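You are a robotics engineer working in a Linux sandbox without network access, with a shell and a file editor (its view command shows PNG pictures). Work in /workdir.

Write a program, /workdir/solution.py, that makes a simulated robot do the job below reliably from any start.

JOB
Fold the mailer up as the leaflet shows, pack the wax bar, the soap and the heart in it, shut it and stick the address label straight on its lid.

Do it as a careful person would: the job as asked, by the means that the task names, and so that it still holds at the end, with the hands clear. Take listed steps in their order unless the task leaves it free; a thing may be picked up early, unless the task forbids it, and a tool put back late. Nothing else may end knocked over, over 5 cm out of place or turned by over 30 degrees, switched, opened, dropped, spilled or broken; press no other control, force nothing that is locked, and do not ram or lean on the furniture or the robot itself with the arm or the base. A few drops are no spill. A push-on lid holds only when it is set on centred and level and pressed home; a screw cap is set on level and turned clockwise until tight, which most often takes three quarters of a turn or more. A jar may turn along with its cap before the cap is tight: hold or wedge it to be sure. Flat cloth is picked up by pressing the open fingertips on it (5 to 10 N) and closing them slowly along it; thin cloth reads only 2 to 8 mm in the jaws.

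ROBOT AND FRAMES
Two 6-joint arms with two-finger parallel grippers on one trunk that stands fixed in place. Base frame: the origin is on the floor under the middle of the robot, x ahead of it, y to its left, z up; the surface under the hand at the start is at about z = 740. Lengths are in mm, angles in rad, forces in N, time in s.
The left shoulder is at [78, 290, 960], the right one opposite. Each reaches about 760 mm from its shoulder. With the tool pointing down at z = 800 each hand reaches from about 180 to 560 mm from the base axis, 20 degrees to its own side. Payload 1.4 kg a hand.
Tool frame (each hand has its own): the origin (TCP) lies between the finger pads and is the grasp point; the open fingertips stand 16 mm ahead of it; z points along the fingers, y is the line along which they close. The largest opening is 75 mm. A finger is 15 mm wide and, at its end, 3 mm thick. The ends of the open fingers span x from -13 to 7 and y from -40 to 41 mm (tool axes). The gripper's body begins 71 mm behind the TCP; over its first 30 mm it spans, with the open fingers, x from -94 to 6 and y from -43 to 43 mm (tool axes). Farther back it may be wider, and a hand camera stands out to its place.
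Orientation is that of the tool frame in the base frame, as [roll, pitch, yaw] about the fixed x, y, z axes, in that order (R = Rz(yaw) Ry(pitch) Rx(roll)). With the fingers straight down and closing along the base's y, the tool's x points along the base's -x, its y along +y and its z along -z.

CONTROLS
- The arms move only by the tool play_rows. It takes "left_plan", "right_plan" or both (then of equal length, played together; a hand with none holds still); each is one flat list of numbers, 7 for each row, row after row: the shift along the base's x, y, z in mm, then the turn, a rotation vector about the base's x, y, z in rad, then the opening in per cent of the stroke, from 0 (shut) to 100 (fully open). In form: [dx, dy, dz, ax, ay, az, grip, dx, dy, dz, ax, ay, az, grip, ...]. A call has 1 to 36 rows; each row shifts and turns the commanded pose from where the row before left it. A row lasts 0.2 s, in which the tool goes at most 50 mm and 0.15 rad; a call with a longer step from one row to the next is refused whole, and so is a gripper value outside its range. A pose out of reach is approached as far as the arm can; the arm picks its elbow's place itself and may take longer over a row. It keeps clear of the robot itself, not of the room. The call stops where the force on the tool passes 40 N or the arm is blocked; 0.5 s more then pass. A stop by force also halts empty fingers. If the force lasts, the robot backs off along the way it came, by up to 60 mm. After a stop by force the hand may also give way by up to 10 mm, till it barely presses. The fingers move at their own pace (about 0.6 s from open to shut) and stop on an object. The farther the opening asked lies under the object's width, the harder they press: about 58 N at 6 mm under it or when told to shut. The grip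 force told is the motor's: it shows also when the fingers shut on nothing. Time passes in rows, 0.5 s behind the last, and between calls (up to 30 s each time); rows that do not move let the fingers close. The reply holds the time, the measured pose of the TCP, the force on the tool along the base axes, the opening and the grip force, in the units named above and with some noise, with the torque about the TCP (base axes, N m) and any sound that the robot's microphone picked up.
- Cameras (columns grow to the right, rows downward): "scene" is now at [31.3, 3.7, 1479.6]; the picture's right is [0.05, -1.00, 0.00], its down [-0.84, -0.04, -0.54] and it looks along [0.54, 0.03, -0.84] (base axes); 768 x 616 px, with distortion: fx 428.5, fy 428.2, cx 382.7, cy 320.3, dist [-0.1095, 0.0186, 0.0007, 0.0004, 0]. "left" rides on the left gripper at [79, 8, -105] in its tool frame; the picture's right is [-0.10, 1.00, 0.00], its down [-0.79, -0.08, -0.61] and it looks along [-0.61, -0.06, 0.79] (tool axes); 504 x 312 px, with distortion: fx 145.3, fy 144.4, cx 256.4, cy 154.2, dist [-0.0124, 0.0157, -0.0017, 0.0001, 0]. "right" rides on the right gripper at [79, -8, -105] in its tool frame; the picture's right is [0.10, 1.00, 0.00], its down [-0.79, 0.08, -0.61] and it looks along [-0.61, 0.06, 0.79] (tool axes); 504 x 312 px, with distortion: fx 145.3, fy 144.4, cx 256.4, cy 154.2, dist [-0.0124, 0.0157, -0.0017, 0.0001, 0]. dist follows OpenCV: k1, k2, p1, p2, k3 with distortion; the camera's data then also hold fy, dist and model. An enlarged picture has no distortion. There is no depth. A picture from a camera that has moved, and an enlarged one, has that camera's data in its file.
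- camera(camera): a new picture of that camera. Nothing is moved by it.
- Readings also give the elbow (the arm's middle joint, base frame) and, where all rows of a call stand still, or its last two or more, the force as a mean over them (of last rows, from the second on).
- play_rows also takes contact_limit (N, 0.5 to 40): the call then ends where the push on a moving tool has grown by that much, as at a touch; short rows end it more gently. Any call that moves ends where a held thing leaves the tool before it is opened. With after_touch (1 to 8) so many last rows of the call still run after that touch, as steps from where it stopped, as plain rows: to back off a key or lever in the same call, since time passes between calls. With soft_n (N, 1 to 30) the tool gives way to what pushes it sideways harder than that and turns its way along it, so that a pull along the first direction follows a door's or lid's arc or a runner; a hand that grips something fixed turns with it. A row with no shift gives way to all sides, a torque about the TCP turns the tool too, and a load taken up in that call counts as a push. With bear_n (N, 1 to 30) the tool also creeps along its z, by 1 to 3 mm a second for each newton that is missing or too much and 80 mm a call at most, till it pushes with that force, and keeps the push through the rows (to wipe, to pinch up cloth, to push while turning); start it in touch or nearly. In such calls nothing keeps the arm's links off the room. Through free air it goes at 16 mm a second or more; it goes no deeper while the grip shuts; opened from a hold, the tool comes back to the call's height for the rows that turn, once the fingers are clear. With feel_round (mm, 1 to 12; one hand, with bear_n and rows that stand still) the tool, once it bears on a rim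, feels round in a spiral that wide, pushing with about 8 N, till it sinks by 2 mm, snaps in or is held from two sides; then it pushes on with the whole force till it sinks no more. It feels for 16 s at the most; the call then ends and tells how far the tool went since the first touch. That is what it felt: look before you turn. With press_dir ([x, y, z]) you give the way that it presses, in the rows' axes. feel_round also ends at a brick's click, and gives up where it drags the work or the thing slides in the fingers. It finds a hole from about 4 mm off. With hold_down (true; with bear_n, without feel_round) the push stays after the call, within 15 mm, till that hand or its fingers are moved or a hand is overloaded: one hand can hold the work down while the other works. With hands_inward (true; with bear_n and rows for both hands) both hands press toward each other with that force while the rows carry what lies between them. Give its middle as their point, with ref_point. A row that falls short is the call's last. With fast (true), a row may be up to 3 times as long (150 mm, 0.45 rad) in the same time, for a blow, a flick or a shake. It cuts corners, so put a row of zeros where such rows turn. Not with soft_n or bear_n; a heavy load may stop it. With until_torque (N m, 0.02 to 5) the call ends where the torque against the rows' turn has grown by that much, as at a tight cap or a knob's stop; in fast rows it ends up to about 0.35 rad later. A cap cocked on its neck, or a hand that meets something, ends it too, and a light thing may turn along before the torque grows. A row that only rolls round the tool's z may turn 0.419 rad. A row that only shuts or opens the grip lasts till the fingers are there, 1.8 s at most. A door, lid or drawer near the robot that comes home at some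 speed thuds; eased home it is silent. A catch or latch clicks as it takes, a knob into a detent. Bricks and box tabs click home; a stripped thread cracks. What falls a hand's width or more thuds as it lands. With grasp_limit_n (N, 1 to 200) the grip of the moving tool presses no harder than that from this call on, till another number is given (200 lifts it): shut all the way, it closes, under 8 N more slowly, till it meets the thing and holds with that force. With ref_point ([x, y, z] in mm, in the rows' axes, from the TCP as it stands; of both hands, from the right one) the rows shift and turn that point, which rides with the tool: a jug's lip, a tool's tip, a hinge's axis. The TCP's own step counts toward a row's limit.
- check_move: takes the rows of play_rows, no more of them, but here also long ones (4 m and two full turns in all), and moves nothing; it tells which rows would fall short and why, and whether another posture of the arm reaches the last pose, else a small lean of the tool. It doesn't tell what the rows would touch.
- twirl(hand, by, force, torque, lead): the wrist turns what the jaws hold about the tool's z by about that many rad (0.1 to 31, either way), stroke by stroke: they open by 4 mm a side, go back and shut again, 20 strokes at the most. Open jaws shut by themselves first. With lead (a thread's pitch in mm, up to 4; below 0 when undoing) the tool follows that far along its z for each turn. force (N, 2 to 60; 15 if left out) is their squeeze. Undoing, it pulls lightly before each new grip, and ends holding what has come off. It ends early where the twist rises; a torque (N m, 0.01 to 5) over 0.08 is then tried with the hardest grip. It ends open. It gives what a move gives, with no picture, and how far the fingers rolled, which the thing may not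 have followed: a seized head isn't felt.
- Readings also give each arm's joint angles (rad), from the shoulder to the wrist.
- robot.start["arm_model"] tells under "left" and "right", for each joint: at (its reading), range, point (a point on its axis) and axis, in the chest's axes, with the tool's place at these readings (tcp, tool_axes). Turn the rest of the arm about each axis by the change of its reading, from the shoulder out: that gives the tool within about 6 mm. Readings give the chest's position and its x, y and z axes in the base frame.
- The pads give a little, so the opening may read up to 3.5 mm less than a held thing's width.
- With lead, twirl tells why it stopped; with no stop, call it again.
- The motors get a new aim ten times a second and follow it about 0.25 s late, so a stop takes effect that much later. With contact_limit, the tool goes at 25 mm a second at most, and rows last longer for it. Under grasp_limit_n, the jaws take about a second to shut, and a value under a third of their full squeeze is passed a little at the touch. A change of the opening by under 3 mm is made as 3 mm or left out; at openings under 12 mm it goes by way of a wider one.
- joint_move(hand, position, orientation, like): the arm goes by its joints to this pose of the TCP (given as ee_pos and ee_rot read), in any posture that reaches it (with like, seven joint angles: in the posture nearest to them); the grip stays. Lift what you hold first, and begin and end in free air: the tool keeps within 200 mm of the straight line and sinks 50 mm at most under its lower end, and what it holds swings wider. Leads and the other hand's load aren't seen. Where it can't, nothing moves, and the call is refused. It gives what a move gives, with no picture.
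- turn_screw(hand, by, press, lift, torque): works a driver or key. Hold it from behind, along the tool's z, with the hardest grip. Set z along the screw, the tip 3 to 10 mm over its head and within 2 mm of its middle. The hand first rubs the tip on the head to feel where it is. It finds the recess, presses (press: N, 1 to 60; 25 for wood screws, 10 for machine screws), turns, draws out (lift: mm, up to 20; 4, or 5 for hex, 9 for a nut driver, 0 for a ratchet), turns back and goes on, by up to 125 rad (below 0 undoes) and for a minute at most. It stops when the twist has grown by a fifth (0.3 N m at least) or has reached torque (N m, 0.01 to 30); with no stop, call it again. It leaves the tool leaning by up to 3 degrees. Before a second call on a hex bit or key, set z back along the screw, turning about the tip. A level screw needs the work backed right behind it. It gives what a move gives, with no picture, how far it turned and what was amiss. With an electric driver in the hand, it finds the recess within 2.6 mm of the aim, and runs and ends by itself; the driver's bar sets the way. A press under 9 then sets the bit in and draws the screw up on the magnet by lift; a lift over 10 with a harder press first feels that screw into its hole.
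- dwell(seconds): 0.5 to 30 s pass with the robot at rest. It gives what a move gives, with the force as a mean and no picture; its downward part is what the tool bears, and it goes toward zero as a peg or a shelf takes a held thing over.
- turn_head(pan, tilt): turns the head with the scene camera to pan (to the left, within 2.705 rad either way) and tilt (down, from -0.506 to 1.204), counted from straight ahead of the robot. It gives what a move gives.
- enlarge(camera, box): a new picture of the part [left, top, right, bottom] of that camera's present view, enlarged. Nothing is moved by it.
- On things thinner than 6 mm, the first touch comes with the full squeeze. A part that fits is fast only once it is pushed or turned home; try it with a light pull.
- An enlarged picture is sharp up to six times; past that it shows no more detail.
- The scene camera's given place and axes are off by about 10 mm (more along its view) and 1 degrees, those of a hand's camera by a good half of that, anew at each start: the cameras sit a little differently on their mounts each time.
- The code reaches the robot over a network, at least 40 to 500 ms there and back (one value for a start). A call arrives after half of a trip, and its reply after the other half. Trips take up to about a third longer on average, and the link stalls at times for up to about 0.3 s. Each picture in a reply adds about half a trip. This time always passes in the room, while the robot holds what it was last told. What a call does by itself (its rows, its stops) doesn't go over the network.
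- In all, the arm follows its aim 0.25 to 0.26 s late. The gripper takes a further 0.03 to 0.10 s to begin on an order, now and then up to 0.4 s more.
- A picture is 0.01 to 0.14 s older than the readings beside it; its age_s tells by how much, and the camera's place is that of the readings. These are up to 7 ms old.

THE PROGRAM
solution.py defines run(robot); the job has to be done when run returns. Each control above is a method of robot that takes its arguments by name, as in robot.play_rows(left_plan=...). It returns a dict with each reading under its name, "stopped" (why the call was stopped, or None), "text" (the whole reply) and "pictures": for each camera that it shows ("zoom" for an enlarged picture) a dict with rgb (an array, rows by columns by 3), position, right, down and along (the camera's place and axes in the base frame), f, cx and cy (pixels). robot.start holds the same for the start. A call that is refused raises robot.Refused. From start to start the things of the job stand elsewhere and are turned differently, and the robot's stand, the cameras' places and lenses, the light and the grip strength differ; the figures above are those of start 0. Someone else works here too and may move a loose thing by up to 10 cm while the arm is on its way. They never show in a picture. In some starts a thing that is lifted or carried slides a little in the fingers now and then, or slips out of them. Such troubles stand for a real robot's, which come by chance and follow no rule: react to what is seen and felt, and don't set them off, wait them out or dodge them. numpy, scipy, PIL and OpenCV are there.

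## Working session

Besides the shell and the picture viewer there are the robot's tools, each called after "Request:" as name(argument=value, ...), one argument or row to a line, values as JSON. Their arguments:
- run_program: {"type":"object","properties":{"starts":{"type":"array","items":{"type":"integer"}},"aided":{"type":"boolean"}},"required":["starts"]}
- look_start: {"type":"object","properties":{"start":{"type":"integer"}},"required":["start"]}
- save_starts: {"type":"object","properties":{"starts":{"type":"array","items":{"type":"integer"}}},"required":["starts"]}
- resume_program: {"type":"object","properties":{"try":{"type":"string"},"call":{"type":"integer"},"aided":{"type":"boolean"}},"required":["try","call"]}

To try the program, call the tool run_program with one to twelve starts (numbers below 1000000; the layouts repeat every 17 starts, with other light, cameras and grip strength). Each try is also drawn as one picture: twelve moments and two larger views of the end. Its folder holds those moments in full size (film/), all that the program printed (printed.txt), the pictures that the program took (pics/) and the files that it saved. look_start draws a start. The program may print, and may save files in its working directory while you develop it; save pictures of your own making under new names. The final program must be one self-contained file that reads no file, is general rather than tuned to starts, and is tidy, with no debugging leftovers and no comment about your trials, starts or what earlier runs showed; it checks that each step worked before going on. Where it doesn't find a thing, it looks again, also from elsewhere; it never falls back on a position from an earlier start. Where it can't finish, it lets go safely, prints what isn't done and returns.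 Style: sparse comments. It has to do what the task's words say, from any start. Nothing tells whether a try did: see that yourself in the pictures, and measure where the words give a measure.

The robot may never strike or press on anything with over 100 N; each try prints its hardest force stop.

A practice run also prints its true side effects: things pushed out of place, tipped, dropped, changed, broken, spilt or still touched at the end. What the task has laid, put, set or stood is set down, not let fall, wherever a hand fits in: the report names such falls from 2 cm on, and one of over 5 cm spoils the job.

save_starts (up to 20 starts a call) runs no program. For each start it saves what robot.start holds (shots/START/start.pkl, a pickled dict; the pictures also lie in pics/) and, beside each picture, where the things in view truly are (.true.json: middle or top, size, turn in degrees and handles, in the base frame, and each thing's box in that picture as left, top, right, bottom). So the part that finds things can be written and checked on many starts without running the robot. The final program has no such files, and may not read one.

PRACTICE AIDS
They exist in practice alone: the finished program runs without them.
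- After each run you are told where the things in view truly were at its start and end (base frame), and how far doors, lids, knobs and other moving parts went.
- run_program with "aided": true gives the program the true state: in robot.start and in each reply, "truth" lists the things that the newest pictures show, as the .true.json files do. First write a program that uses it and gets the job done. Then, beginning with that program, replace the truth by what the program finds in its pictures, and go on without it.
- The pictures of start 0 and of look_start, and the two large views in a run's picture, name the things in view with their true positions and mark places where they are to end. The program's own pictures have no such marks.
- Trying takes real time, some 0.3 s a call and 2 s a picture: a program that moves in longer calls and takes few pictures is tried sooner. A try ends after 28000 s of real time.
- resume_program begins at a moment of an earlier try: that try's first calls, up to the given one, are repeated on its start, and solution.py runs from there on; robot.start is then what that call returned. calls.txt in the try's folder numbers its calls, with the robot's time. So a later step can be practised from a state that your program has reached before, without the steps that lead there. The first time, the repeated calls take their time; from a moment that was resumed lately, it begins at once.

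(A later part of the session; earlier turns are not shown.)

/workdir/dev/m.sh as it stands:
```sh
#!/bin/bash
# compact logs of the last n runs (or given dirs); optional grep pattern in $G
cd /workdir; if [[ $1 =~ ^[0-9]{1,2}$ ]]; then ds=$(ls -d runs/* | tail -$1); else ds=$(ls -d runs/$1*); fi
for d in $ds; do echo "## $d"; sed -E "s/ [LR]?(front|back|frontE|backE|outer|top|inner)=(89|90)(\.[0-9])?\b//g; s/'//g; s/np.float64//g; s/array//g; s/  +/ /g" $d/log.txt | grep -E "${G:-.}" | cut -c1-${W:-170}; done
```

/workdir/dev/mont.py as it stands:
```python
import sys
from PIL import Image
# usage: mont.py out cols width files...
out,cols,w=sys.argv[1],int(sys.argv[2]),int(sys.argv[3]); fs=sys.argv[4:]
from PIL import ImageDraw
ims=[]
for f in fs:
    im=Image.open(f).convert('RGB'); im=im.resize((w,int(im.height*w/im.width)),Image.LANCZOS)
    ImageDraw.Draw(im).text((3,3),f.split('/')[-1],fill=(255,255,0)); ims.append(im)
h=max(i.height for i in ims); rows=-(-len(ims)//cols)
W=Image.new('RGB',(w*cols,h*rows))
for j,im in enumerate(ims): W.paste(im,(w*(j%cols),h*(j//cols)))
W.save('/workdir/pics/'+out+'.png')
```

```bash
cd /workdir && ls runs/085_start66/pics | tail -30 | tr '\n' ' '; echo; ls runs/085_start66 | head -50 | tr '\n' ' '; G='packed|pushed|wedged|led|swung|down|^f |off|^lid|RETRY' W=220 dev/m.sh 085_start66 | tail -40
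```

```text
530_zoom.json 530_zoom.png 542_zoom.json 542_zoom.png 544_zoom.json 544_zoom.png 545_zoom.json 545_zoom.png 547_zoom.json 547_zoom.png 554_zoom.json 554_zoom.png 557_zoom.json 557_zoom.png 558_zoom.json 558_zoom.png 560_zoom.json 560_zoom.png 567_zoom.json 567_zoom.png 569_zoom.json 569_zoom.png 570_zoom.json 570_zoom.png 572_zoom.json 572_zoom.png 579_zoom.json 579_zoom.png 581_zoom.json 581_zoom.png 
calls.txt cp_0.pkl cp_1.pkl cp_10.pkl cp_2.pkl cp_3.pkl cp_4.pkl cp_5.pkl cp_6.pkl cp_7.pkl cp_8.pkl cp_9.pkl cp_survey.pkl film film.png log.txt pics printed.txt s00.jpg s01.jpg s02.jpg s03.jpg s04.jpg s05.jpg s06.jpg s07.jpg s08.jpg s09.jpg s10.jpg s11.jpg s12.jpg s13.jpg s14.jpg s15.jpg s16.jpg s17.jpg s18.jpg s19.jpg s20.jpg s21.jpg s22.jpg s23.jpg s24.jpg s25.jpg s26.jpg s27.jpg s28.jpg s29.jpg s30.jpg s31.jpg ## runs/085_start66
92 rolled L[-29. 277.9 24.9] e[ 1. 3.5 -1.5] f[ 0.1 -2.4 0.1] g0.0
236 down L[-212.8 -41.3 7.3] e[-0.8 -3.3 0.3] f[ 0.3 0.2 -0.1] g0.0
266 down L[-94.2 -34.2 14.4] e[-0.3 0.8 9.4] f[ 0.5 0.3 -5. ] g8.9
267 off L[-113. -38.5 124.2] e[-3. -3.5 -0.8] f[ 0.2 -0. 0. ] g69.5
282 off L[-95.4 -27.3 147.3] e[-1.6 0.8 1.2] f[ 0.1 0.1 -0.2] g0.0
295 down R[211.1 -35.3 7.7] e[-0.9 2.7 0.7] f[-0.7 0.5 -0.1] g0.0
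325 down R[ 93.9 -35.9 16. ] e[ 0.9 -0.9 11. ] f[-1.8 1.2 -6. ] g8.9
326 off R[110.9 -35.6 124.2] e[ 0.9 -0.6 -0.8] f[-0. 0.3 0.1] g69.5
341 off R[ 88.7 -26.7 143. ] e[-0.1 0.6 -0.2] f[-0.1 -0.1 0.1] g0.0
packed {wax bar: (0, 0), soap: (0, 0), heart: (0, 0)}
packed {wax bar: (399, ([-36.9, 3.6])), soap: (0, 0), heart: (0, 0)}
packed {wax bar: (398, ([-37.1, 3.3])), soap: (446, ([26.2, -6.3])), heart: (0, 0)}
packed {wax bar: (415, ([-48. , 4.4])), soap: (455, ([54.3, -4.2])), heart: (0, 0)}
packed {wax bar: (418, ([-49.7, 3.8])), soap: (447, ([54.3, -4.7])), heart: (343, ([-0.9, 5.5]))}
479 pushed L[-12.4 32.8 162.8] e[-2.4 -8.3 2.5] f[ 0.3 1. -5.1] g58.9
480 wedged L[-12.9 27.5 158.2] e[-2.9 -9.1 3.3] f[ 0.5 1.4 -4.9] g37.8
481 led L[-13. -34.4 78.8] e[-3. -1.9 -3.7] f[ 0.6 1.8 -2.3] g37.8
482 swung L[-11.8 -40. 84.7] e[-3.5 -2.6 -0.8] f[ 0.3 -0.1 -3. ] g41.2
483 down L[-11.7 -49.9 61. ] e[-4.2 2.1 8. ] f[ 1.4 1. -8.5] g62.3
487 off L[-22.8 -55.3 140.4] e[-2.7 -0.7 1.7] f[ 0.5 0.8 -1.2] g62.1
lid 78.33
RETRY the lid doesnt stay shut
495 down L[-16.6 -53. 61.6] e[-9.2 -1. 8.6] f[ 2.7 2.6 -10.8] g61.8
499 off L[-25.6 -58.6 141.2] e[-1.9 -0.1 1.6] f[ 0.2 0.4 -0.8] g61.6
lid 86.16
RETRY the lid doesnt stay shut
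507 down L[-15.2 -51.8 61.8] e[-7.7 0.2 8.8] f[ 2.2 2.3 -10. ] g61.6
511 off L[-24.2 -56.9 139.4] e[-1.3 0.5 -0.5] f[-0. -0.1 0.2] g61.6
lid 86.16
RETRY the lid doesnt stay shut
519 down L[-12.5 -50.9 61.9] e[-5. 1.2 8.8] f[ 2. 1.8 -9.4] g62.3
523 off L[-21. -56.4 140.6] e[-0.9 0.5 0.8] f[-0. -0. -0.2] g62.3
lid 86.16
RETRY the lid doesnt stay shut
 raise Failed("it failed again and again")
<run_path>.Failed: it failed again and again
```

```bash
cd /workdir && python3 dev/mont.py a 3 600 runs/085_start66/pics/{528,530,542,544,545,547}_zoom.png; ls pics/a.png
```

```text
pics/a.png
```

View /workdir/pics/a.png

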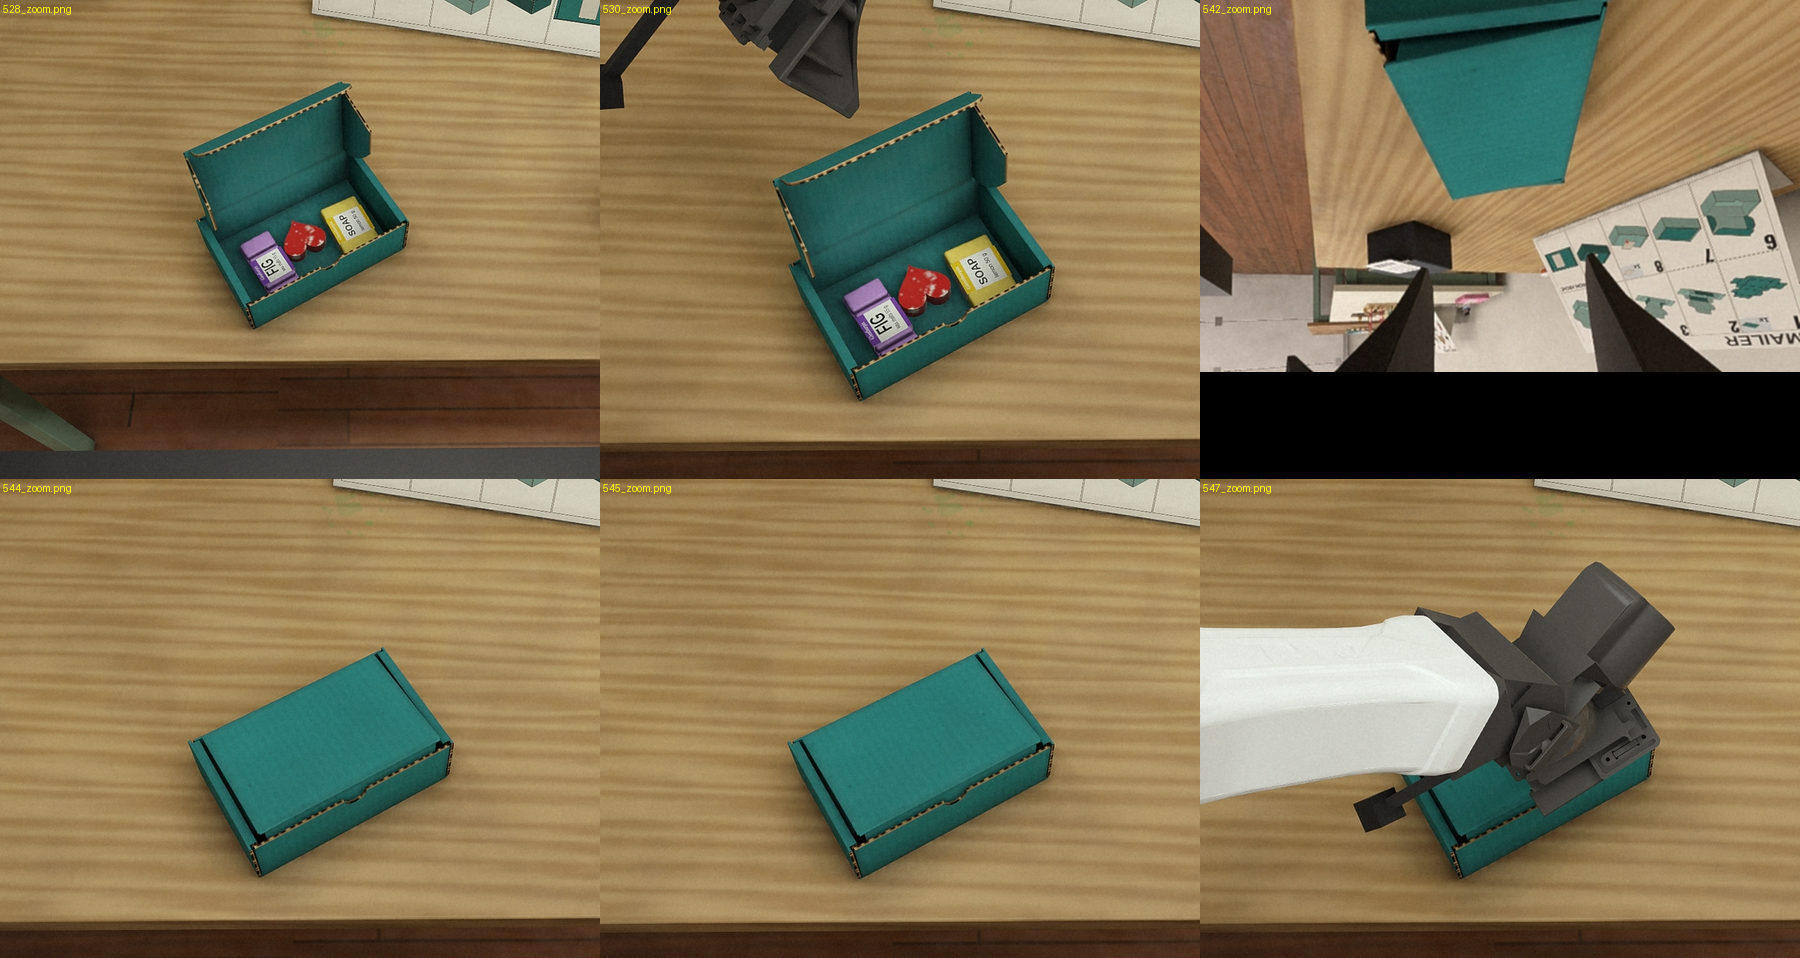

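```bash
cd /workdir && for s in 66 75 72 78; do echo "== $s"; grep -n -E "^look" runs/085_start$s/log.txt | tail -8 | cut -c1-420; done; cat dev/dev.py | head -120
```

```text
== 66
202:look 0.88 [420.2 47.4 -59.9] front=88.8 back=89.9 lid=78.3 tuck=95.0 LfrontE=90.0 LbackE=90.0 Lwing=86.2 Louter=89.1 Ltop=87.3 Linner=87.3 RfrontE=90.0 RbackE=90.0 Rwing=87.6 Router=89.1 Rtop=93.1 Rinner=91.8 lid=83 tuck flap=96 Rlid wing=89
207:look 0.48 [420.4 47.3 -60.2] front=88.8 back=89.9 lid=90.5 tuck=89.0 LfrontE=90.0 LbackE=90.0 Lwing=86.2 Louter=89.1 Ltop=87.3 Linner=87.3 RfrontE=90.0 RbackE=90.0 Rwing=87.6 Router=89.1 Rtop=93.1 Rinner=91.8 
210:look 0.48 [420.6 47.4 -60.2] front=88.8 back=89.9 lid=86.2 tuck=95.0 LfrontE=90.0 LbackE=90.0 Lwing=86.2 Louter=89.1 Ltop=87.3 Linner=87.3 RfrontE=90.0 RbackE=90.0 Rwing=87.6 Router=89.1 Rtop=93.1 Rinner=91.8 
211:look 0.85 [421.0 47.3 -59.9] front=88.8 back=89.9 lid=86.2 tuck=95.0 LfrontE=90.0 LbackE=90.0 Lwing=86.2 Louter=89.1 Ltop=87.3 Linner=87.3 RfrontE=90.0 RbackE=90.0 Rwing=87.6 Router=89.1 Rtop=93.1 Rinner=91.8 lid=85 tuck flap=94
216:look 0.49 [423.6 46.7 -60.2] front=88.8 back=89.9 lid=90.5 tuck=89.0 LfrontE=90.0 LbackE=90.0 Lwing=86.2 Louter=89.1 Ltop=87.3 Linner=87.3 RfrontE=90.0 RbackE=90.0 Rwing=87.6 Router=89.1 Rtop=93.1 Rinner=91.8 @=(423, 51, 741, -60, 0)
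219:look 0.49 [423.8 46.7 -60.2] front=88.8 back=89.9 lid=86.2 tuck=95.0 LfrontE=90.0 LbackE=90.0 Lwing=86.2 Louter=89.1 Ltop=87.3 Linner=87.3 RfrontE=90.0 RbackE=90.0 Rwing=87.6 Router=89.1 Rtop=93.1 Rinner=91.8 
220:look 0.85 [424.0 46.8 -59.9] front=88.8 back=89.9 lid=86.2 tuck=95.0 LfrontE=90.0 LbackE=90.0 Lwing=86.2 Louter=89.1 Ltop=87.3 Linner=87.3 RfrontE=90.0 RbackE=90.0 Rwing=87.6 Router=89.1 Rtop=93.1 Rinner=91.8 
225:look 0.5 [430.1 45.4 -59.5] front=88.8 back=89.9 lid=90.5 tuck=89.0 LfrontE=90.0 LbackE=90.0 Lwing=86.2 Louter=89.1 Ltop=87.3 Linner=87.3 RfrontE=90.0 RbackE=90.0 Rwing=87.6 Router=89.1 Rtop=93.1 Rinner=91.8 @=(430, 50, 741, -59, 0)
== 75
224:look 0.82 [418.0 45.7 -59.9] front=88.9 back=90.1 lid=81.5 tuck=95.0 LfrontE=90.0 LbackE=90.0 Lwing=87.4 Louter=88.9 Ltop=87.2 Linner=87.0 RfrontE=90.0 RbackE=90.0 Rwing=86.3 Router=89.1 Rtop=91.1 Rinner=90.0 lid=83 tuck flap=96 Rlid wing=89
229:look 0.51 [422.5 45.0 -59.5] front=88.9 back=90.1 lid=90.5 tuck=89.0 LfrontE=90.0 LbackE=90.0 Lwing=87.4 Louter=88.9 Ltop=87.2 Linner=87.0 RfrontE=90.0 RbackE=90.0 Rwing=86.3 Router=89.1 Rtop=91.1 Rinner=90.0 @=(430, 36, 741, -61, 0)
232:look 0.53 [422.8 45.1 -59.5] front=88.9 back=90.1 lid=81.5 tuck=95.0 LfrontE=90.0 LbackE=90.0 Lwing=87.4 Louter=88.9 Ltop=87.2 Linner=87.0 RfrontE=90.0 RbackE=90.0 Rwing=86.3 Router=89.1 Rtop=91.1 Rinner=90.0 
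233:look 0.82 [423.0 45.1 -59.3] front=88.9 back=90.1 lid=81.5 tuck=95.0 LfrontE=90.0 LbackE=90.0 Lwing=87.4 Louter=88.9 Ltop=87.2 Linner=87.0 RfrontE=90.0 RbackE=90.0 Rwing=86.3 Router=89.1 Rtop=91.1 Rinner=90.0 lid=85 tuck flap=94
238:look 0.52 [426.7 44.5 -58.9] front=88.9 back=90.1 lid=90.5 tuck=89.0 LfrontE=90.0 LbackE=90.0 Lwing=87.4 Louter=88.9 Ltop=87.2 Linner=87.0 RfrontE=90.0 RbackE=90.0 Rwing=86.3 Router=89.1 Rtop=91.1 Rinner=90.0 @=(434, 35, 741, -61, 0)
241:look 0.54 [427.0 44.7 -58.9] front=88.9 back=90.1 lid=81.5 tuck=95.0 LfrontE=90.0 LbackE=90.0 Lwing=87.4 Louter=88.9 Ltop=87.2 Linner=87.0 RfrontE=90.0 RbackE=90.0 Rwing=86.3 Router=89.1 Rtop=91.1 Rinner=90.0 
242:look 0.79 [427.0 44.7 -58.8] front=88.9 back=90.1 lid=81.5 tuck=95.0 LfrontE=90.0 LbackE=90.0 Lwing=87.4 Louter=88.9 Ltop=87.2 Linner=87.0 RfrontE=90.0 RbackE=90.0 Rwing=86.3 Router=89.1 Rtop=91.1 Rinner=90.0 
247:look 0.53 [430.3 43.5 -58.4] front=88.9 back=90.1 lid=90.5 tuck=89.0 LfrontE=90.0 LbackE=90.0 Lwing=87.4 Louter=88.9 Ltop=87.2 Linner=87.0 RfrontE=90.0 RbackE=90.0 Rwing=86.3 Router=89.1 Rtop=91.1 Rinner=90.0 @=(438, 34, 741, -60, 0)
== 72
183:look 0.65 [417.3 46.7 -59.8] front=88.9 back=90.1 lid=-1.8 tuck=48.0 LfrontE=90.0 LbackE=90.0 Lwing=89.5 Louter=89.0 Ltop=85.8 Linner=85.9 RfrontE=90.0 RbackE=90.0 Rwing=86.5 Router=89.1 Rtop=93.2 Rinner=93.1 
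185:look 0.65 [417.3 46.7 -59.8] front=88.9 back=90.1 lid=-1.8 tuck=48.0 LfrontE=90.0 LbackE=90.0 Lwing=89.5 Louter=89.0 Ltop=85.8 Linner=85.9 RfrontE=90.0 RbackE=90.0 Rwing=86.5 Router=89.1 Rtop=93.2 Rinner=93.1 
187:look 0.65 [417.3 46.8 -59.8] front=88.9 back=90.1 lid=-1.8 tuck=48.0 LfrontE=90.0 LbackE=90.0 Lwing=89.5 Louter=89.0 Ltop=85.8 Linner=85.9 RfrontE=90.0 RbackE=90.0 Rwing=86.5 Router=89.1 Rtop=93.2 Rinner=93.1 
193:look 0.66 [417.2 46.7 -59.8] front=88.9 back=90.1 lid=-1.8 tuck=48.0 LfrontE=90.0 LbackE=90.0 Lwing=89.5 Louter=89.0 Ltop=85.8 Linner=85.9 RfrontE=90.0 RbackE=90.0 Rwing=86.5 Router=89.1 Rtop=93.2 Rinner=93.1 
197:look 0.64 [417.3 46.8 -59.8] front=88.9 back=90.1 lid=-1.8 tuck=48.0 LfrontE=90.0 LbackE=90.0 Lwing=89.5 Louter=89.0 Ltop=85.8 Linner=85.9 RfrontE=90.0 RbackE=90.0 Rwing=86.5 Router=89.1 Rtop=93.2 Rinner=93.1 
207:look 0.5 [419.3 47.1 -59.4] front=88.9 back=90.1 lid=90.5 tuck=89.0 LfrontE=90.0 LbackE=90.0 Lwing=89.5 Louter=89.0 Ltop=85.8 Linner=85.9 RfrontE=90.0 RbackE=90.0 Rwing=86.5 Router=89.1 Rtop=93.2 Rinner=93.1 @=(430, 50, 741, -59, 0)
216:look 0.38 [419.3 46.8 -59.2] front=88.9 back=90.1 lid=90.5 tuck=89.0 LfrontE=90.0 LbackE=90.0 Lwing=89.5 Louter=89.0 Ltop=85.8 Linner=85.9 RfrontE=90.0 RbackE=90.0 Rwing=86.5 Router=89.1 Rtop=93.2 Rinner=93.1 lid=91 tuck flap=88 Rlid wing=89
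225:look 0.47 [418.9 44.8 -60.1] front=88.9 back=90.1 lid=90.5 tuck=89.0 LfrontE=90.0 LbackE=90.0 Lwing=89.5 Louter=89.0 Ltop=85.8 Linner=85.9 RfrontE=90.0 RbackE=90.0 Rwing=86.5 Router=89.1 Rtop=93.2 Rinner=93.1 @=(429, 48, 741, -60, 0)
== 78
180:look 0.64 [420.7 41.7 -60.5] front=89.4 back=89.2 lid=-0.3 tuck=48.0 LfrontE=90.0 LbackE=90.0 Lwing=88.0 Louter=88.8 Ltop=86.1 Linner=86.7 RfrontE=90.0 RbackE=90.0 Rwing=88.0 Router=89.0 Rtop=90.0 Rinner=89.5 
183:look 0.64 [421.1 41.6 -60.5] front=89.4 back=89.2 lid=-0.3 tuck=48.0 LfrontE=90.0 LbackE=90.0 Lwing=88.0 Louter=88.8 Ltop=86.1 Linner=86.7 RfrontE=90.0 RbackE=90.0 Rwing=88.0 Router=89.0 Rtop=90.0 Rinner=89.5 @=(412, 41, 741, -61, 0)
187:look 0.64 [421.1 41.6 -60.5] front=89.4 back=89.2 lid=-0.3 tuck=48.0 LfrontE=90.0 LbackE=90.0 Lwing=88.0 Louter=88.8 Ltop=86.1 Linner=86.7 RfrontE=90.0 RbackE=90.0 Rwing=88.0 Router=89.0 Rtop=90.0 Rinner=89.5 
189:look 0.64 [421.1 41.6 -60.5] front=89.4 back=89.2 lid=-0.3 tuck=48.0 LfrontE=90.0 LbackE=90.0 Lwing=88.0 Louter=88.8 Ltop=86.1 Linner=86.7 RfrontE=90.0 RbackE=90.0 Rwing=88.0 Router=89.0 Rtop=90.0 Rinner=89.5 
193:look 0.65 [421.1 41.6 -60.5] front=89.4 back=89.2 lid=-0.3 tuck=48.0 LfrontE=90.0 LbackE=90.0 Lwing=88.0 Louter=88.8 Ltop=86.1 Linner=86.7 RfrontE=90.0 RbackE=90.0 Rwing=88.0 Router=89.0 Rtop=90.0 Rinner=89.5 
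203:look 0.4 [418.4 41.4 -59.8] front=89.4 back=89.2 lid=90.5 tuck=89.0 LfrontE=90.0 LbackE=90.0 Lwing=88.0 Louter=88.8 Ltop=86.1 Linner=86.7 RfrontE=90.0 RbackE=90.0 Rwing=88.0 Router=89.0 Rtop=90.0 Rinner=89.5 @=(409, 41, 741, -60, 0)
212:look 0.38 [415.7 41.5 -61.5] front=89.4 back=89.2 lid=90.5 tuck=89.0 LfrontE=90.0 LbackE=90.0 Lwing=88.0 Louter=88.8 Ltop=86.1 Linner=86.7 RfrontE=90.0 RbackE=90.0 Rwing=88.0 Router=89.0 Rtop=90.0 Rinner=89.5 lid=91 tuck flap=88
221:look 0.4 [419.7 37.8 -60.8] front=89.4 back=89.2 lid=90.5 tuck=89.0 LfrontE=90.0 LbackE=90.0 Lwing=88.0 Louter=88.8 Ltop=86.1 Linner=86.7 RfrontE=90.0 RbackE=90.0 Rwing=88.0 Router=89.0 Rtop=90.0 Rinner=89.5 @=(411, 37, 741, -61, 0)

import os, sys, time, pickle, traceback
np.set_printoptions(precision=1, suppress=True, linewidth=200)
LOG = open('log.txt', 'w')
def log(*a):
    print(*[round(float(v), 2) if isinstance(v, (float, np.floating)) else v for v in a], file=LOG, flush=True)

class Spy:
    def __init__(s, robot, n=0):
        s._r = robot; s.n = n; s.truth = robot.start.get('truth'); s.start = robot.start; s.Refused = robot.Refused; s.t = 0
    def __getattr__(s, k):
        f = getattr(s._r, k)
        def g(**kw):
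            s.n += 1
            r = f(**kw)
            if r.get('truth'): s.truth = r['truth']
            s.t = r.get('time_s', s.t)
            if r.get('stopped'): log('   STOP', s.n, r['stopped'][:150])
            if k != 'play_rows' and 'heard' in r['text']: log('   HEARD', s.n, k, [l for l in r['text'].split('\n') if 'heard' in l])
            if k == 'play_rows':
                for l in r['text'].split('\n'):
                    if not l.startswith(('time_s', 'left_', 'right_', 'chest', 'head pan', 'left joints', 'right joints', 'stopped', 'stops so far')): log('   TEXT', s.n, l[:170])
            return r
        return g

def _pack(o):
    if isinstance(o, Spy): return ('@robot',)
    if type(o) is globals().get(type(o).__name__) and type(o).__module__ == __name__ and hasattr(o, '__dict__'):
        return ('@obj', type(o).__name__, {k: _pack(v) for k, v in o.__dict__.items()})
    if isinstance(o, dict): return {k: _pack(v) for k, v in o.items() if k not in ('pictures',)}
    if isinstance(o, list): return [_pack(v) for v in o]
    return o
def _unpack(o, robot):
    if isinstance(o, tuple) and len(o) and isinstance(o[0], str) and o[0] == '@robot': return robot
    if isinstance(o, tuple) and len(o) and isinstance(o[0], str) and o[0] == '@obj':
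        x = object.__new__(globals()[o[1]]); x.__dict__.update({k: _unpack(v, robot) for k, v in o[2].items()}); return x
    if isinstance(o, dict): return {k: _unpack(v, robot) for k, v in o.items()}
    if isinstance(o, list): return [_unpack(v, robot) for v in o]
    return o
def checkpoint(name, state, spy):
    log('CHECKPOINT', name, 'call', spy.n, 't', spy.t, 'cpu', round(time.process_time()))
    pickle.dump((spy.n, _pack(state)), open(f'cp_{name}.pkl', 'wb'))
def restore(path, robot):
    n, st = pickle.load(open('/workdir/runs/' + path, 'rb')); spy = Spy(robot, n)
    return _unpack(st, spy), spy
_last = {}
def angles(spy):
    now = {t['name'].replace('mailer ', '').replace('left ', 'L').replace('right ', 'R').replace(' wall', '').replace(' ear', 'E').replace('wall ',''): round(t['now']) for t in spy.truth or [] if 'now' in t}
    now |= {'@': (*[round(c) for c in t['centre']], round(t['yaw']), t['tilt']) for t in spy.truth or [] if t['name'] == 'mailer'}
    out = ' '.join(f'{k}={v}' for k, v in now.items() if (v != _last.get(k) if k == '@' else abs(v - _last.get(k, 0)) > 1))
    _last.update({k: v for k, v in now.items() if k == '@' or abs(v - _last.get(k, 0)) > 1})
    return [out]
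def show(rig, tag, B=None, hands=HANDS):
    Bi = inv(B) if B is not None else np.eye(4)
    log(rig.robot.n, tag, *[f"{h[0].upper()}{apply(Bi, rig.tip(h))} e{Bi[:3,:3]@(rig.tip(h)-rig.way[h].t[:3,3])} f{Bi[:3,:3]@rig.force(h)} g{rig.width(h)}" for h in hands])
def brief(m):
    return f"[{m.place[0,3]:.1f} {m.place[1,3]:.1f} {yaw_of(m.place):.1f}] "+' '.join(f"{k.replace('left ','L').replace('right ','R').replace(' ear','E')}={v:.1f}" for k,v in m.angle.items() if abs(v)>0.05)
_k = [0]
def snap(rig, p, rad=200, tag=''):
    v = rig.close_up(np.asarray(p, float), rad); log(rig.robot.n, '  snap', _k[0], tag, *angles(rig.robot)); cv2.imwrite(f's{_k[0]:02d}.jpg', v.rgb[..., ::-1]); _k[0] += 1
    return v
def hsnap(rig, h, box=None):
    v = rig.hand_view(h, box); log(rig.robot.n, '  hsnap', _k[0], *angles(rig.robot)); cv2.imwrite(f's{_k[0]:02d}.jpg', v.rgb[..., ::-1]); _k[0] += 1
    return v
def overlay(view, m, hidden=None):
    im = view.rgb.copy()
    e = Edges(view, m, PANELS, np.zeros((view.h, view.w), np.float32) if hidden is None else hidden)
    if hidden is not None: im[hidden > .5] //= 2
    for p, ev in zip(e.uv, e.evidence()): cv2.circle(im, tuple(np.int32(p * 8)), 12, (255, 255, 0) if ev > .5 else (255, 0, 255), -1, cv2.LINE_AA, 3)
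    return im
def keep(im):
    cv2.imwrite(f's{_k[0]:02d}.jpg', im[..., ::-1]); _k[0] += 1
def S(b, tag, p=(0, 20, 50), rad=230):
    show(b.rig, tag, b.mailer.place); snap(b.rig, apply(b.mailer.place, p), rad)
def recentre(b):
    rig=b.rig; d=np.append(np.mean([a.x[6:8] for a in rig.arm.values()],0),0)
    for h,a in rig.arm.items(): a.x[6:9]-=d; rig.way[h]=Way(shifted(rig.way[h].t,-d),rig.way[h].gap,rig.way[h].force)
    rig.scene.pose=shifted(rig.scene.pose,-d); rig.scene_fix=inv(rig.scene.given)@rig.scene.pose; b.mailer.place=shifted(b.mailer.place,-d)
def P(b,tag):
    out=[]
    for p in ((0,70,50),(0,-62,40),(95*b.side,0,60)): b.rig.close_up(apply(b.mailer.place,p),25); out+=angles(b.rig.robot)
    show(b.rig,tag+' '+' '.join(out),b.mailer.place)
DEEP=False
def Q(b,tag,p=None,hands=None):
    b.rig.close_up(apply(b.mailer.place,(92*b.side,0,50) if p is None else p),25)
    show(b.rig,tag+' '+angles(b.rig.robot)[0],b.mailer.place,hands or [b.worker])
def resync(b):
    rig=b.rig; rig.reply=rig.robot.start; rig.clicked=False
    for h in HANDS:
        t=rig.sent[h]; off=np.linalg.norm(rig.reading(h)[:3,3]-t[:3,3])
        rig.ask('joint_move',hand=h,position=[float(v) for v in t[:3,3]],orientation=[float(v) for v in Rotation.from_matrix(t[:3,:3]).as_euler('xyz')])
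        log('resync',h,off,np.linalg.norm(rig.reading(h)[:3,3]-t[:3,3]))
    b.look()
def LS(b,place,tag,hand=True):
    snap(b.rig,b.rig.tip(R)+(20,0,0),110); show(b.rig,tag+' '+str([(t['centre'],t['yaw'],t['tilt'],t['foot_top_z']) for t in b.rig.robot.truth or [] if t['name']=='address label']),place,[R])
    if hand: hsnap(b.rig,R,[150,90,360,220])
def parked(b):
    rig=b.rig; rig.reply=rig.robot.start
    for h in HANDS: rig.rest(h,0)
    resync(b)
SHUT={'lid':91,'tuck':88,'back':90,'front':90,'left wing':89,'right wing':89}
def drive(robot, cp=None, first=0, last=13, prep=None):
    if cp: 
        (b,),robot=restore(cp,robot); b.tries=0
        if prep: prep(b)
        else: resync(b)
    else:
        pass
        robot=Spy(robot); b=survey(Rig(robot)); checkpoint('survey',[b],robot)
    for i,(name,*step) in list(enumerate(STEPS))[first:last+1]:
        try:
            log('====',i,name); carry_out(b,*step); checkpoint(str(i),[b],robot)
        except Exception as e:
            log('FAILED',traceback.format_exc()[-700:])
            break
def V(b,tag,pic=True):
    if pic: snap(b.rig,apply(b.mailer.place,(0,0,110)),150); hsnap(b.rig,b.worker,[130,40,380,195])
    else: b.rig.close_up(apply(b.mailer.place,(0,-40,110)),60)
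    show(b.rig,tag+' '+angles(b.rig.robot)[0],b.mailer.place,[b.worker])
```

```bash
cd /workdir && cat runs/085_start66/pics/528_zoom.json | head -c 1500; echo; ls runs/085_start66/film; cat runs/085_start66/printed.txt | head; cat dev/lib.py; cat src/model.py
```

```text
{"position": [27.6, 0.1, 1475.9], "right": [0.0017, -1.0, 0.0], "down": [-0.8699, -0.0015, -0.4933], "along": [0.4933, 0.0008, -0.8699], "f": 896.2, "cx": 451.7, "cy": 282.0, "age_s": 0.031}
00_0s.png
01_35s.png
02_83s.png
03_121s.png
04_169s.png
05_247s.png
06_391s.png
07_539s.png
08_671s.png
09_787s.png
10_974s.png
11_1136s.png
Trouble: the lid doesn't stay shut
Trouble: the lid doesn't stay shut
Trouble: the lid doesn't stay shut
Trouble: the lid doesn't stay shut
import time,sys,os,pickle,json,glob
os.chdir('/workdir')
_files=[l.strip() for l in open('dev/order.txt') if l.strip()]
exec(compile(''.join(open(f).read() for f in _files),'<src>','exec'),globals())
np.set_printoptions(precision=1, suppress=True, linewidth=200)
def load_pic(path):
    d=json.load(open(path.replace('.png','.json'))); d['rgb']=cv2.imread(path)[...,::-1]; return d
def truth_of(s):
    out={}
    for g in glob.glob(f'shots/{s}/pics/*.true.json'):
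        d=json.load(open(g)); out|={t['name']:t for t in (d if isinstance(d,list) else d['things'])}
    return out


class Panel:
    """A stiff piece of the mailer, with its crease, in the flat blank's coordinates."""

    def __init__(self, parent, hinge, out, corners):
        self.parent = parent
        c = vec(*corners)
        self.corners = c if cv2.contourArea(np.float32(c), True) > 0 else c[::-1]
        # The crease's frame: x runs out along the flat panel, y along the crease, z up.
        self.crease = pose((*hinge, CARD / 2), frame(Z, np.cross(Z, (*out, 0))))
        side = np.roll(self.corners, -1, 0) - self.corners
        self.normals = side[:, ::-1] * (1, -1) / np.linalg.norm(side, axis=1, keepdims=True)
        self.offsets = (self.normals * self.corners).sum(1)
        lo, hi = self.corners.min(0), self.corners.max(0)
        grid = np.mgrid[lo[0] + 3:hi[0]:8, lo[1] + 3:hi[1]:8].reshape(2, -1).T
        dots = np.concatenate([self.corners, along_polygon(self.corners, 5, 0)[0], grid[self.beyond(grid) < 0]])
        self.dots = np.column_stack([dots, np.full(len(dots), CARD / 2)])
        self.rim, along = along_polygon(self.corners, 4.0, 1.5)
        self.rim_along = np.column_stack([along, np.zeros(len(along))])
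        self.face = grid[self.beyond(grid) < -4][::3]

    def beyond(self, p):
        return (p[..., :2] @ self.normals.T - self.offsets).max(-1)


def make_panels():
    def both(half):
        return flat_outline(vec(*half))

    panels = {"floor": Panel(None, (0, 0), (1, 0), both([(98.25, -59), (98.25, 59)])),
              "front": Panel("floor", (0, -59), (0, -1), both([(94.8, -121.3), (94.8, -59)])),
              "back": Panel("floor", (0, 59), (0, 1), both([(94.8, 59), (94.8, 122)])),
              "lid": Panel("back", (0, 122), (0, 1), both([(87.05, 122), (87.05, 236.9)])),
              "tuck": Panel("lid", (0, 236.9), (0, 1), both([(82.5, 236.9), (82.2, 272), (80.2, 281), (75, 288), (68, 292), (59, 293.5)]))}
    ear = vec((94.8, 63), (146.5, 63), (149.5, 66), (149.5, 104), (124, 117.5), (94.8, 119.5))
    wing = vec((87.05, 124), (97, 126.6), (106.5, 131), (115, 138), (123, 146), (132.2, 158.6), (141, 173.8), (141, 211), (87.05, 230))
    for hand in HANDS:
        s = -SIDE[hand]
        for name, parent, x, y, corners in (
                ("front ear", "front", 94.8, -91, ear * (1, -1)), ("back ear", "back", 94.8, 91, ear), ("wing", "lid", 87.05, 192, wing),
                ("outer", "floor", 98.25, 0, [(98.25, -60.1), (161.3, -60.1), (161.3, 60.1), (98.25, 60.1)]),
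                ("top", hand + " outer", 161.3, 0, [(161.3, -56), (168.1, -55.7), (168.1, 55.7), (161.3, 56)]),
                ("inner", hand + " top", 168.1, 0, [(168.1, -55.7), (229, -53), (229, 53), (168.1, 55.7)])):
            panels[hand + " " + name] = Panel(parent, (s * x, y), (s, 0), vec(*corners) * (s, 1))
    return panels


PANELS = make_panels()


class Mailer:
    """Where the mailer lies and how far each crease is folded, in degrees."""

    def __init__(self, place, angles=None):
        self.place = place
        self.angle = dict.fromkeys(PANELS, 0.0) | (angles or {})

    def bent(self, angles):
        return Mailer(self.place, self.angle | angles)

    def poses(self):
        out = {None: self.place}
        for name, p in PANELS.items():
            out[name] = out[p.parent] @ p.crease @ pose((0, 0, 0), turn(Y, -self.angle[name])) @ inv(p.crease)
        return out

    def crease(self, name):
        return self.poses()[PANELS[name].parent] @ PANELS[name].crease

    def dots(self, names=PANELS):
        poses = self.poses()
        return np.concatenate([apply(poses[n], PANELS[n].dots) for n in names])


def hull(points):
    """Planes that bound the points: the hull's faces, and more that cut its sharp corners."""
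    ways = vec(*[unit(d) for d in np.mgrid[-1:2, -1:2, -1:2].reshape(3, -1).T if d.any()])
    planes = np.concatenate([spatial.ConvexHull(points).equations, np.column_stack([ways, -(points @ ways.T).max(0)])])
    return np.unique(planes.round(4), axis=0)


def brick(xs, ys, zs):
    return vec(*[(x, y, z) for x in xs for y in ys for z in zs])


FINGER_CUTS = [brick((6, x), (0, y), (z,)) for x, y, z in ((-5, 2, 0), (-31, 5.5, -25), (-64, 15, -50), (-94, 24, -60), (-94, 24, -72))]
FINGER = [np.concatenate(pair) for pair in zip(FINGER_CUTS, FINGER_CUTS[1:])]
BODY = [brick((-94, 6), (-45, 45), (-72, -97)), brick((61, 97), (-26, 26), (-102, -140)), brick((0, 70), (-14, 14), (-105, -135))]
FINGER_HULLS, BODY_HULLS = [hull(p) for p in FINGER], [hull(p) for p in BODY]


def to_segment(points, a, b):
    s = np.clip((points - a) @ (b - a) / ((b - a) @ (b - a)), 0, 1)
    return np.linalg.norm(points - a - s[:, None] * (b - a), axis=1)


class Shape:
    """The room that one arm takes up with its fingertips at t."""

    def __init__(self, arm, t, gap=0.0):
        q, self.room = arm.joints(t)
        self.t, self.gap = t, gap
        tool, p, axes = chain(arm.hand, q)
        p = apply(t @ inv(tool @ TIP), [*p[:5], p[4] + 68 * SIDE[arm.hand] * axes[4]])
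        self.links = [(apply(t, (-44, 0, -110)), p[4], 33), (p[5], p[4], 35), (p[4], p[3], 43), (p[3], p[2], 45), (p[2], p[1], 50)]

    def distance(self, points, fingers=True):
        """How far each point is from the arm."""
        v = apply(inv(self.t), points)
        d = [(v @ h[:, :3].T + h[:, 3]).max(1) for h in BODY_HULLS]
        if fingers:
            v[:, 1] = np.abs(v[:, 1]) - self.gap / 2
            d += [(v @ h[:, :3].T + h[:, 3]).max(1) for h in FINGER_HULLS]
        return np.min(d + [to_segment(points, a, b) - r for a, b, r in self.links], 0)

    def parts(self):
        fingers = [(p + (0, self.gap / 2, 0)) * (1, s, 1) for p in FINGER for s in (1, -1)]
        return [(apply(self.t, p), 0) for p in fingers + BODY] + [(vec(a, b), r) for a, b, r in self.links]

    def balls(self):
        finger = np.concatenate(FINGER_CUTS) + (0, self.gap / 2, 0)
        corners = apply(self.t, np.concatenate([finger, finger * (1, -1, 1), brick((-94, -44, 6), (-45, 0, 45), (-72, -97)), BODY[1]]))
        balls = [(*(a + (b - a) * s), r) for a, b, r in self.links for s in np.linspace(0, 1, 5)]
        return np.concatenate([np.column_stack([corners, np.zeros(len(corners))]), balls])

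    def apart(self, other):
        return min((a.distance(b[:, :3]) - b[:, 3]).min() for a, b in ((self, other.balls()), (other, self.balls())))

    def off_table(self):
        b = np.delete(self.balls(), np.r_[0:8, 20:28], 0)
        return (b[:, 2] - b[:, 3]).min() - TABLE

    def off_trunk(self):
        b = self.balls()[:-7]
        return (np.linalg.norm(np.maximum(np.abs(b[:, :3] - (0, 0, 800)) - (165, 500, 50), 0), axis=1) - b[:, 3]).min()


def hand_pose(p, lean_x, lean_y, spin):
    """Fingertips at p, the camera toward the bearing spin, and the wrist then leaned toward x and y, in degrees."""
    return pose(p, rot(vec(-lean_y, lean_x, 0) * DEG) @ turn(Z, spin + 180) @ DOWN)
```

```bash
cd /workdir && sed -n 1,140p src/rig.py
```

```text
# Hand poses are those of the fingertips' end, 16 mm ahead of the TCP.
TIP = pose((0, 0, 16.0))
DEG = math.pi / 180
PARK = {h: pose((240, 450 * SIDE[h], 960), turn(Z, 35 * SIDE[h]) @ DOWN) for h in HANDS}


class Failed(Exception):
    pass


def expect(good, otherwise):
    if not good:
        raise Failed(otherwise)


def frame(z, y):
    z = unit(z)
    y = unit(y - z * np.dot(y, z))
    return np.column_stack([np.cross(y, z), y, z])


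def blend(a, b, s):
    return pose(a[:3, 3] * (1 - s) + b[:3, 3] * s, rot(rotvec(b[:3, :3] @ a[:3, :3].T) * s) @ a[:3, :3])


def shifted(t, d):
    return pose(t[:3, 3] + d, t[:3, :3])


class Arm:
    """One arm's true kinematics: joint offsets, sag, the base's and the camera's mounting."""

    SPREAD = vec(1, 2, 2, 5, 2, 1.5, 25, 6, 10, 1, 1, 1, 5, 5, 5, 0.7, 0.7, 0.7, 0.1, 0.1, 0.3, 0.5)
    EXPECTED = np.concatenate([np.zeros(18), (0.03, -0.05, 0.5, 1.0)])

    def __init__(self, hand):
        self.hand = hand
        self.x = self.EXPECTED.copy()
        self.mount = None
        self.shots = []
        self.tip_ray = None

    def load(self, q):
        t, p, a = chain(self.hand, q)
        masses = ((1.2, (p[1] + p[2]) / 2), (1.0, (p[2] + p[3]) / 2), (0.45, p[4]), (0.4, p[5]), (0.7, apply(t, (-40, 0, -90))))
        m, c = vec(*[m for m, _ in masses]), vec(*[c for _, c in masses])
        return vec(*[9.81e-3 * np.cross(m[j - 1:] @ (c[j - 1:] - p[j]), -Z) @ a[j] for j in range(1, 5)])

    def base(self, x):
        foot = pose((60, 300 * SIDE[self.hand], 919))
        return foot @ nudge(np.concatenate([x[6:9], x[9:12] * DEG])) @ inv(foot)

    def slack(self, x, load):
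        return (x[:6] + np.concatenate([[0], x[18:22] * load, [0]])) * DEG

    def tip(self, q, x=None, load=None):
        x = self.x if x is None else x
        return self.base(x) @ chain(self.hand, q + self.slack(x, self.load(q) if load is None else load))[0] @ TIP

    def lens(self, x=None):
        x = self.x if x is None else x
        return self.mount @ nudge(np.concatenate([x[12:15], x[15:18] * DEG]))

    def joints(self, t):
        """Joint readings that put the fingertips at t, and the room left to the joints' limits."""
        q, room = solve_arm(self.hand, inv(self.base(self.x)) @ t @ inv(TIP))
        q = q - self.slack(self.x, self.load(q))
        return q, min(room + 0.1 if room > -0.1 and q[2] > 0.25 else room, (q - Q_MIN).min(), (Q_MAX - q).min())

    def lever(self, q):
        """Joint torques in N m for each newton that the fingertips exert."""
        t, p, a = chain(self.hand, q)
        return np.cross(a, (t @ TIP)[:3, 3] - p) / 1000

    def fit(self):
        def error(x):
            lens, out = self.lens(x), [0.5 * (x - self.EXPECTED) / self.SPREAD]
            for q, load, seen, _ in self.shots:
                t, s = self.tip(q, x, load), seen @ inv(lens)
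                out += [t[:3, 3] - s[:3, 3], cv2.Rodrigues(t[:3, :3] @ s[:3, :3].T)[0].ravel() * 3 / DEG]
            if self.tip_ray is not None:
                v = apply(inv(lens), (5.5, 0, 0))
                out.append((v[:2] - self.tip_ray * v[2]) * (3, 1))
            return np.concatenate(out)

        fit = optimize.least_squares(error, self.x, loss="soft_l1", x_scale=self.SPREAD, max_nfev=12)
        self.x = fit.x
        return np.linalg.norm(fit.fun[22:22 + 6 * len(self.shots)].reshape(-1, 6), axis=1)


class Way:
    """A point on a hand's path: the fingertips' pose, the gap of the jaws and the force to exert."""

    def __init__(self, t=None, gap=None, force=(0, 0, 0)):
        self.t, self.gap, self.force = t, gap, np.asarray(force, float)

    def after(self, last):
        return Way(last.t if self.t is None else self.t, last.gap if self.gap is None else self.gap, self.force)


class Rig:
    """Moves both hands to true poses and takes pictures whose cameras are placed truly."""

    GAIN = vec(80, 80, 80, 10, 10, 10)
    FLEX = vec(0, 0.03, 0.03, 0.7, 0.9, 0.9) * DEG
    STICTION = vec(0.2, 0.3, 0.3, 0.22, 0.2, 0.2) * DEG

    def __init__(self, robot):
        self.robot = robot
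        self.reply = robot.start
        self.arm = {h: Arm(h) for h in HANDS}
        self.way, self.sent, self.aim, self.lead = {}, {}, {}, {}
        self.scene_fix = np.eye(4)
        self.scene = None
        self.clicked = False
        for h in HANDS:
            self.rest(h, self.width(h))
            self.arm[h].mount = inv(self.reading(h) @ TIP) @ View(robot.start["pictures"][h]).given

    def rest(self, hand, gap):
        self.way[hand], self.sent[hand] = Way(self.at(hand), gap), self.reading(hand)
        self.aim[hand], self.lead[hand] = self.joints(hand), np.zeros(6)

    def reading(self, hand):
        return pose(self.reply[hand + "_ee_pos"], Rotation.from_euler("xyz", self.reply[hand + "_ee_rot"]).as_matrix())

    def joints(self, hand):
        return solve_arm(hand, self.reading(hand))[0]

    def at(self, hand):
        q = self.joints(hand)
        return self.arm[hand].tip(q - self.FLEX * self.GAIN * (self.aim.get(hand, q) - q))

    def tip(self, hand):
        return self.at(hand)[:3, 3]

    def width(self, hand):
        return self.reply[hand + "_grip_width"]
```

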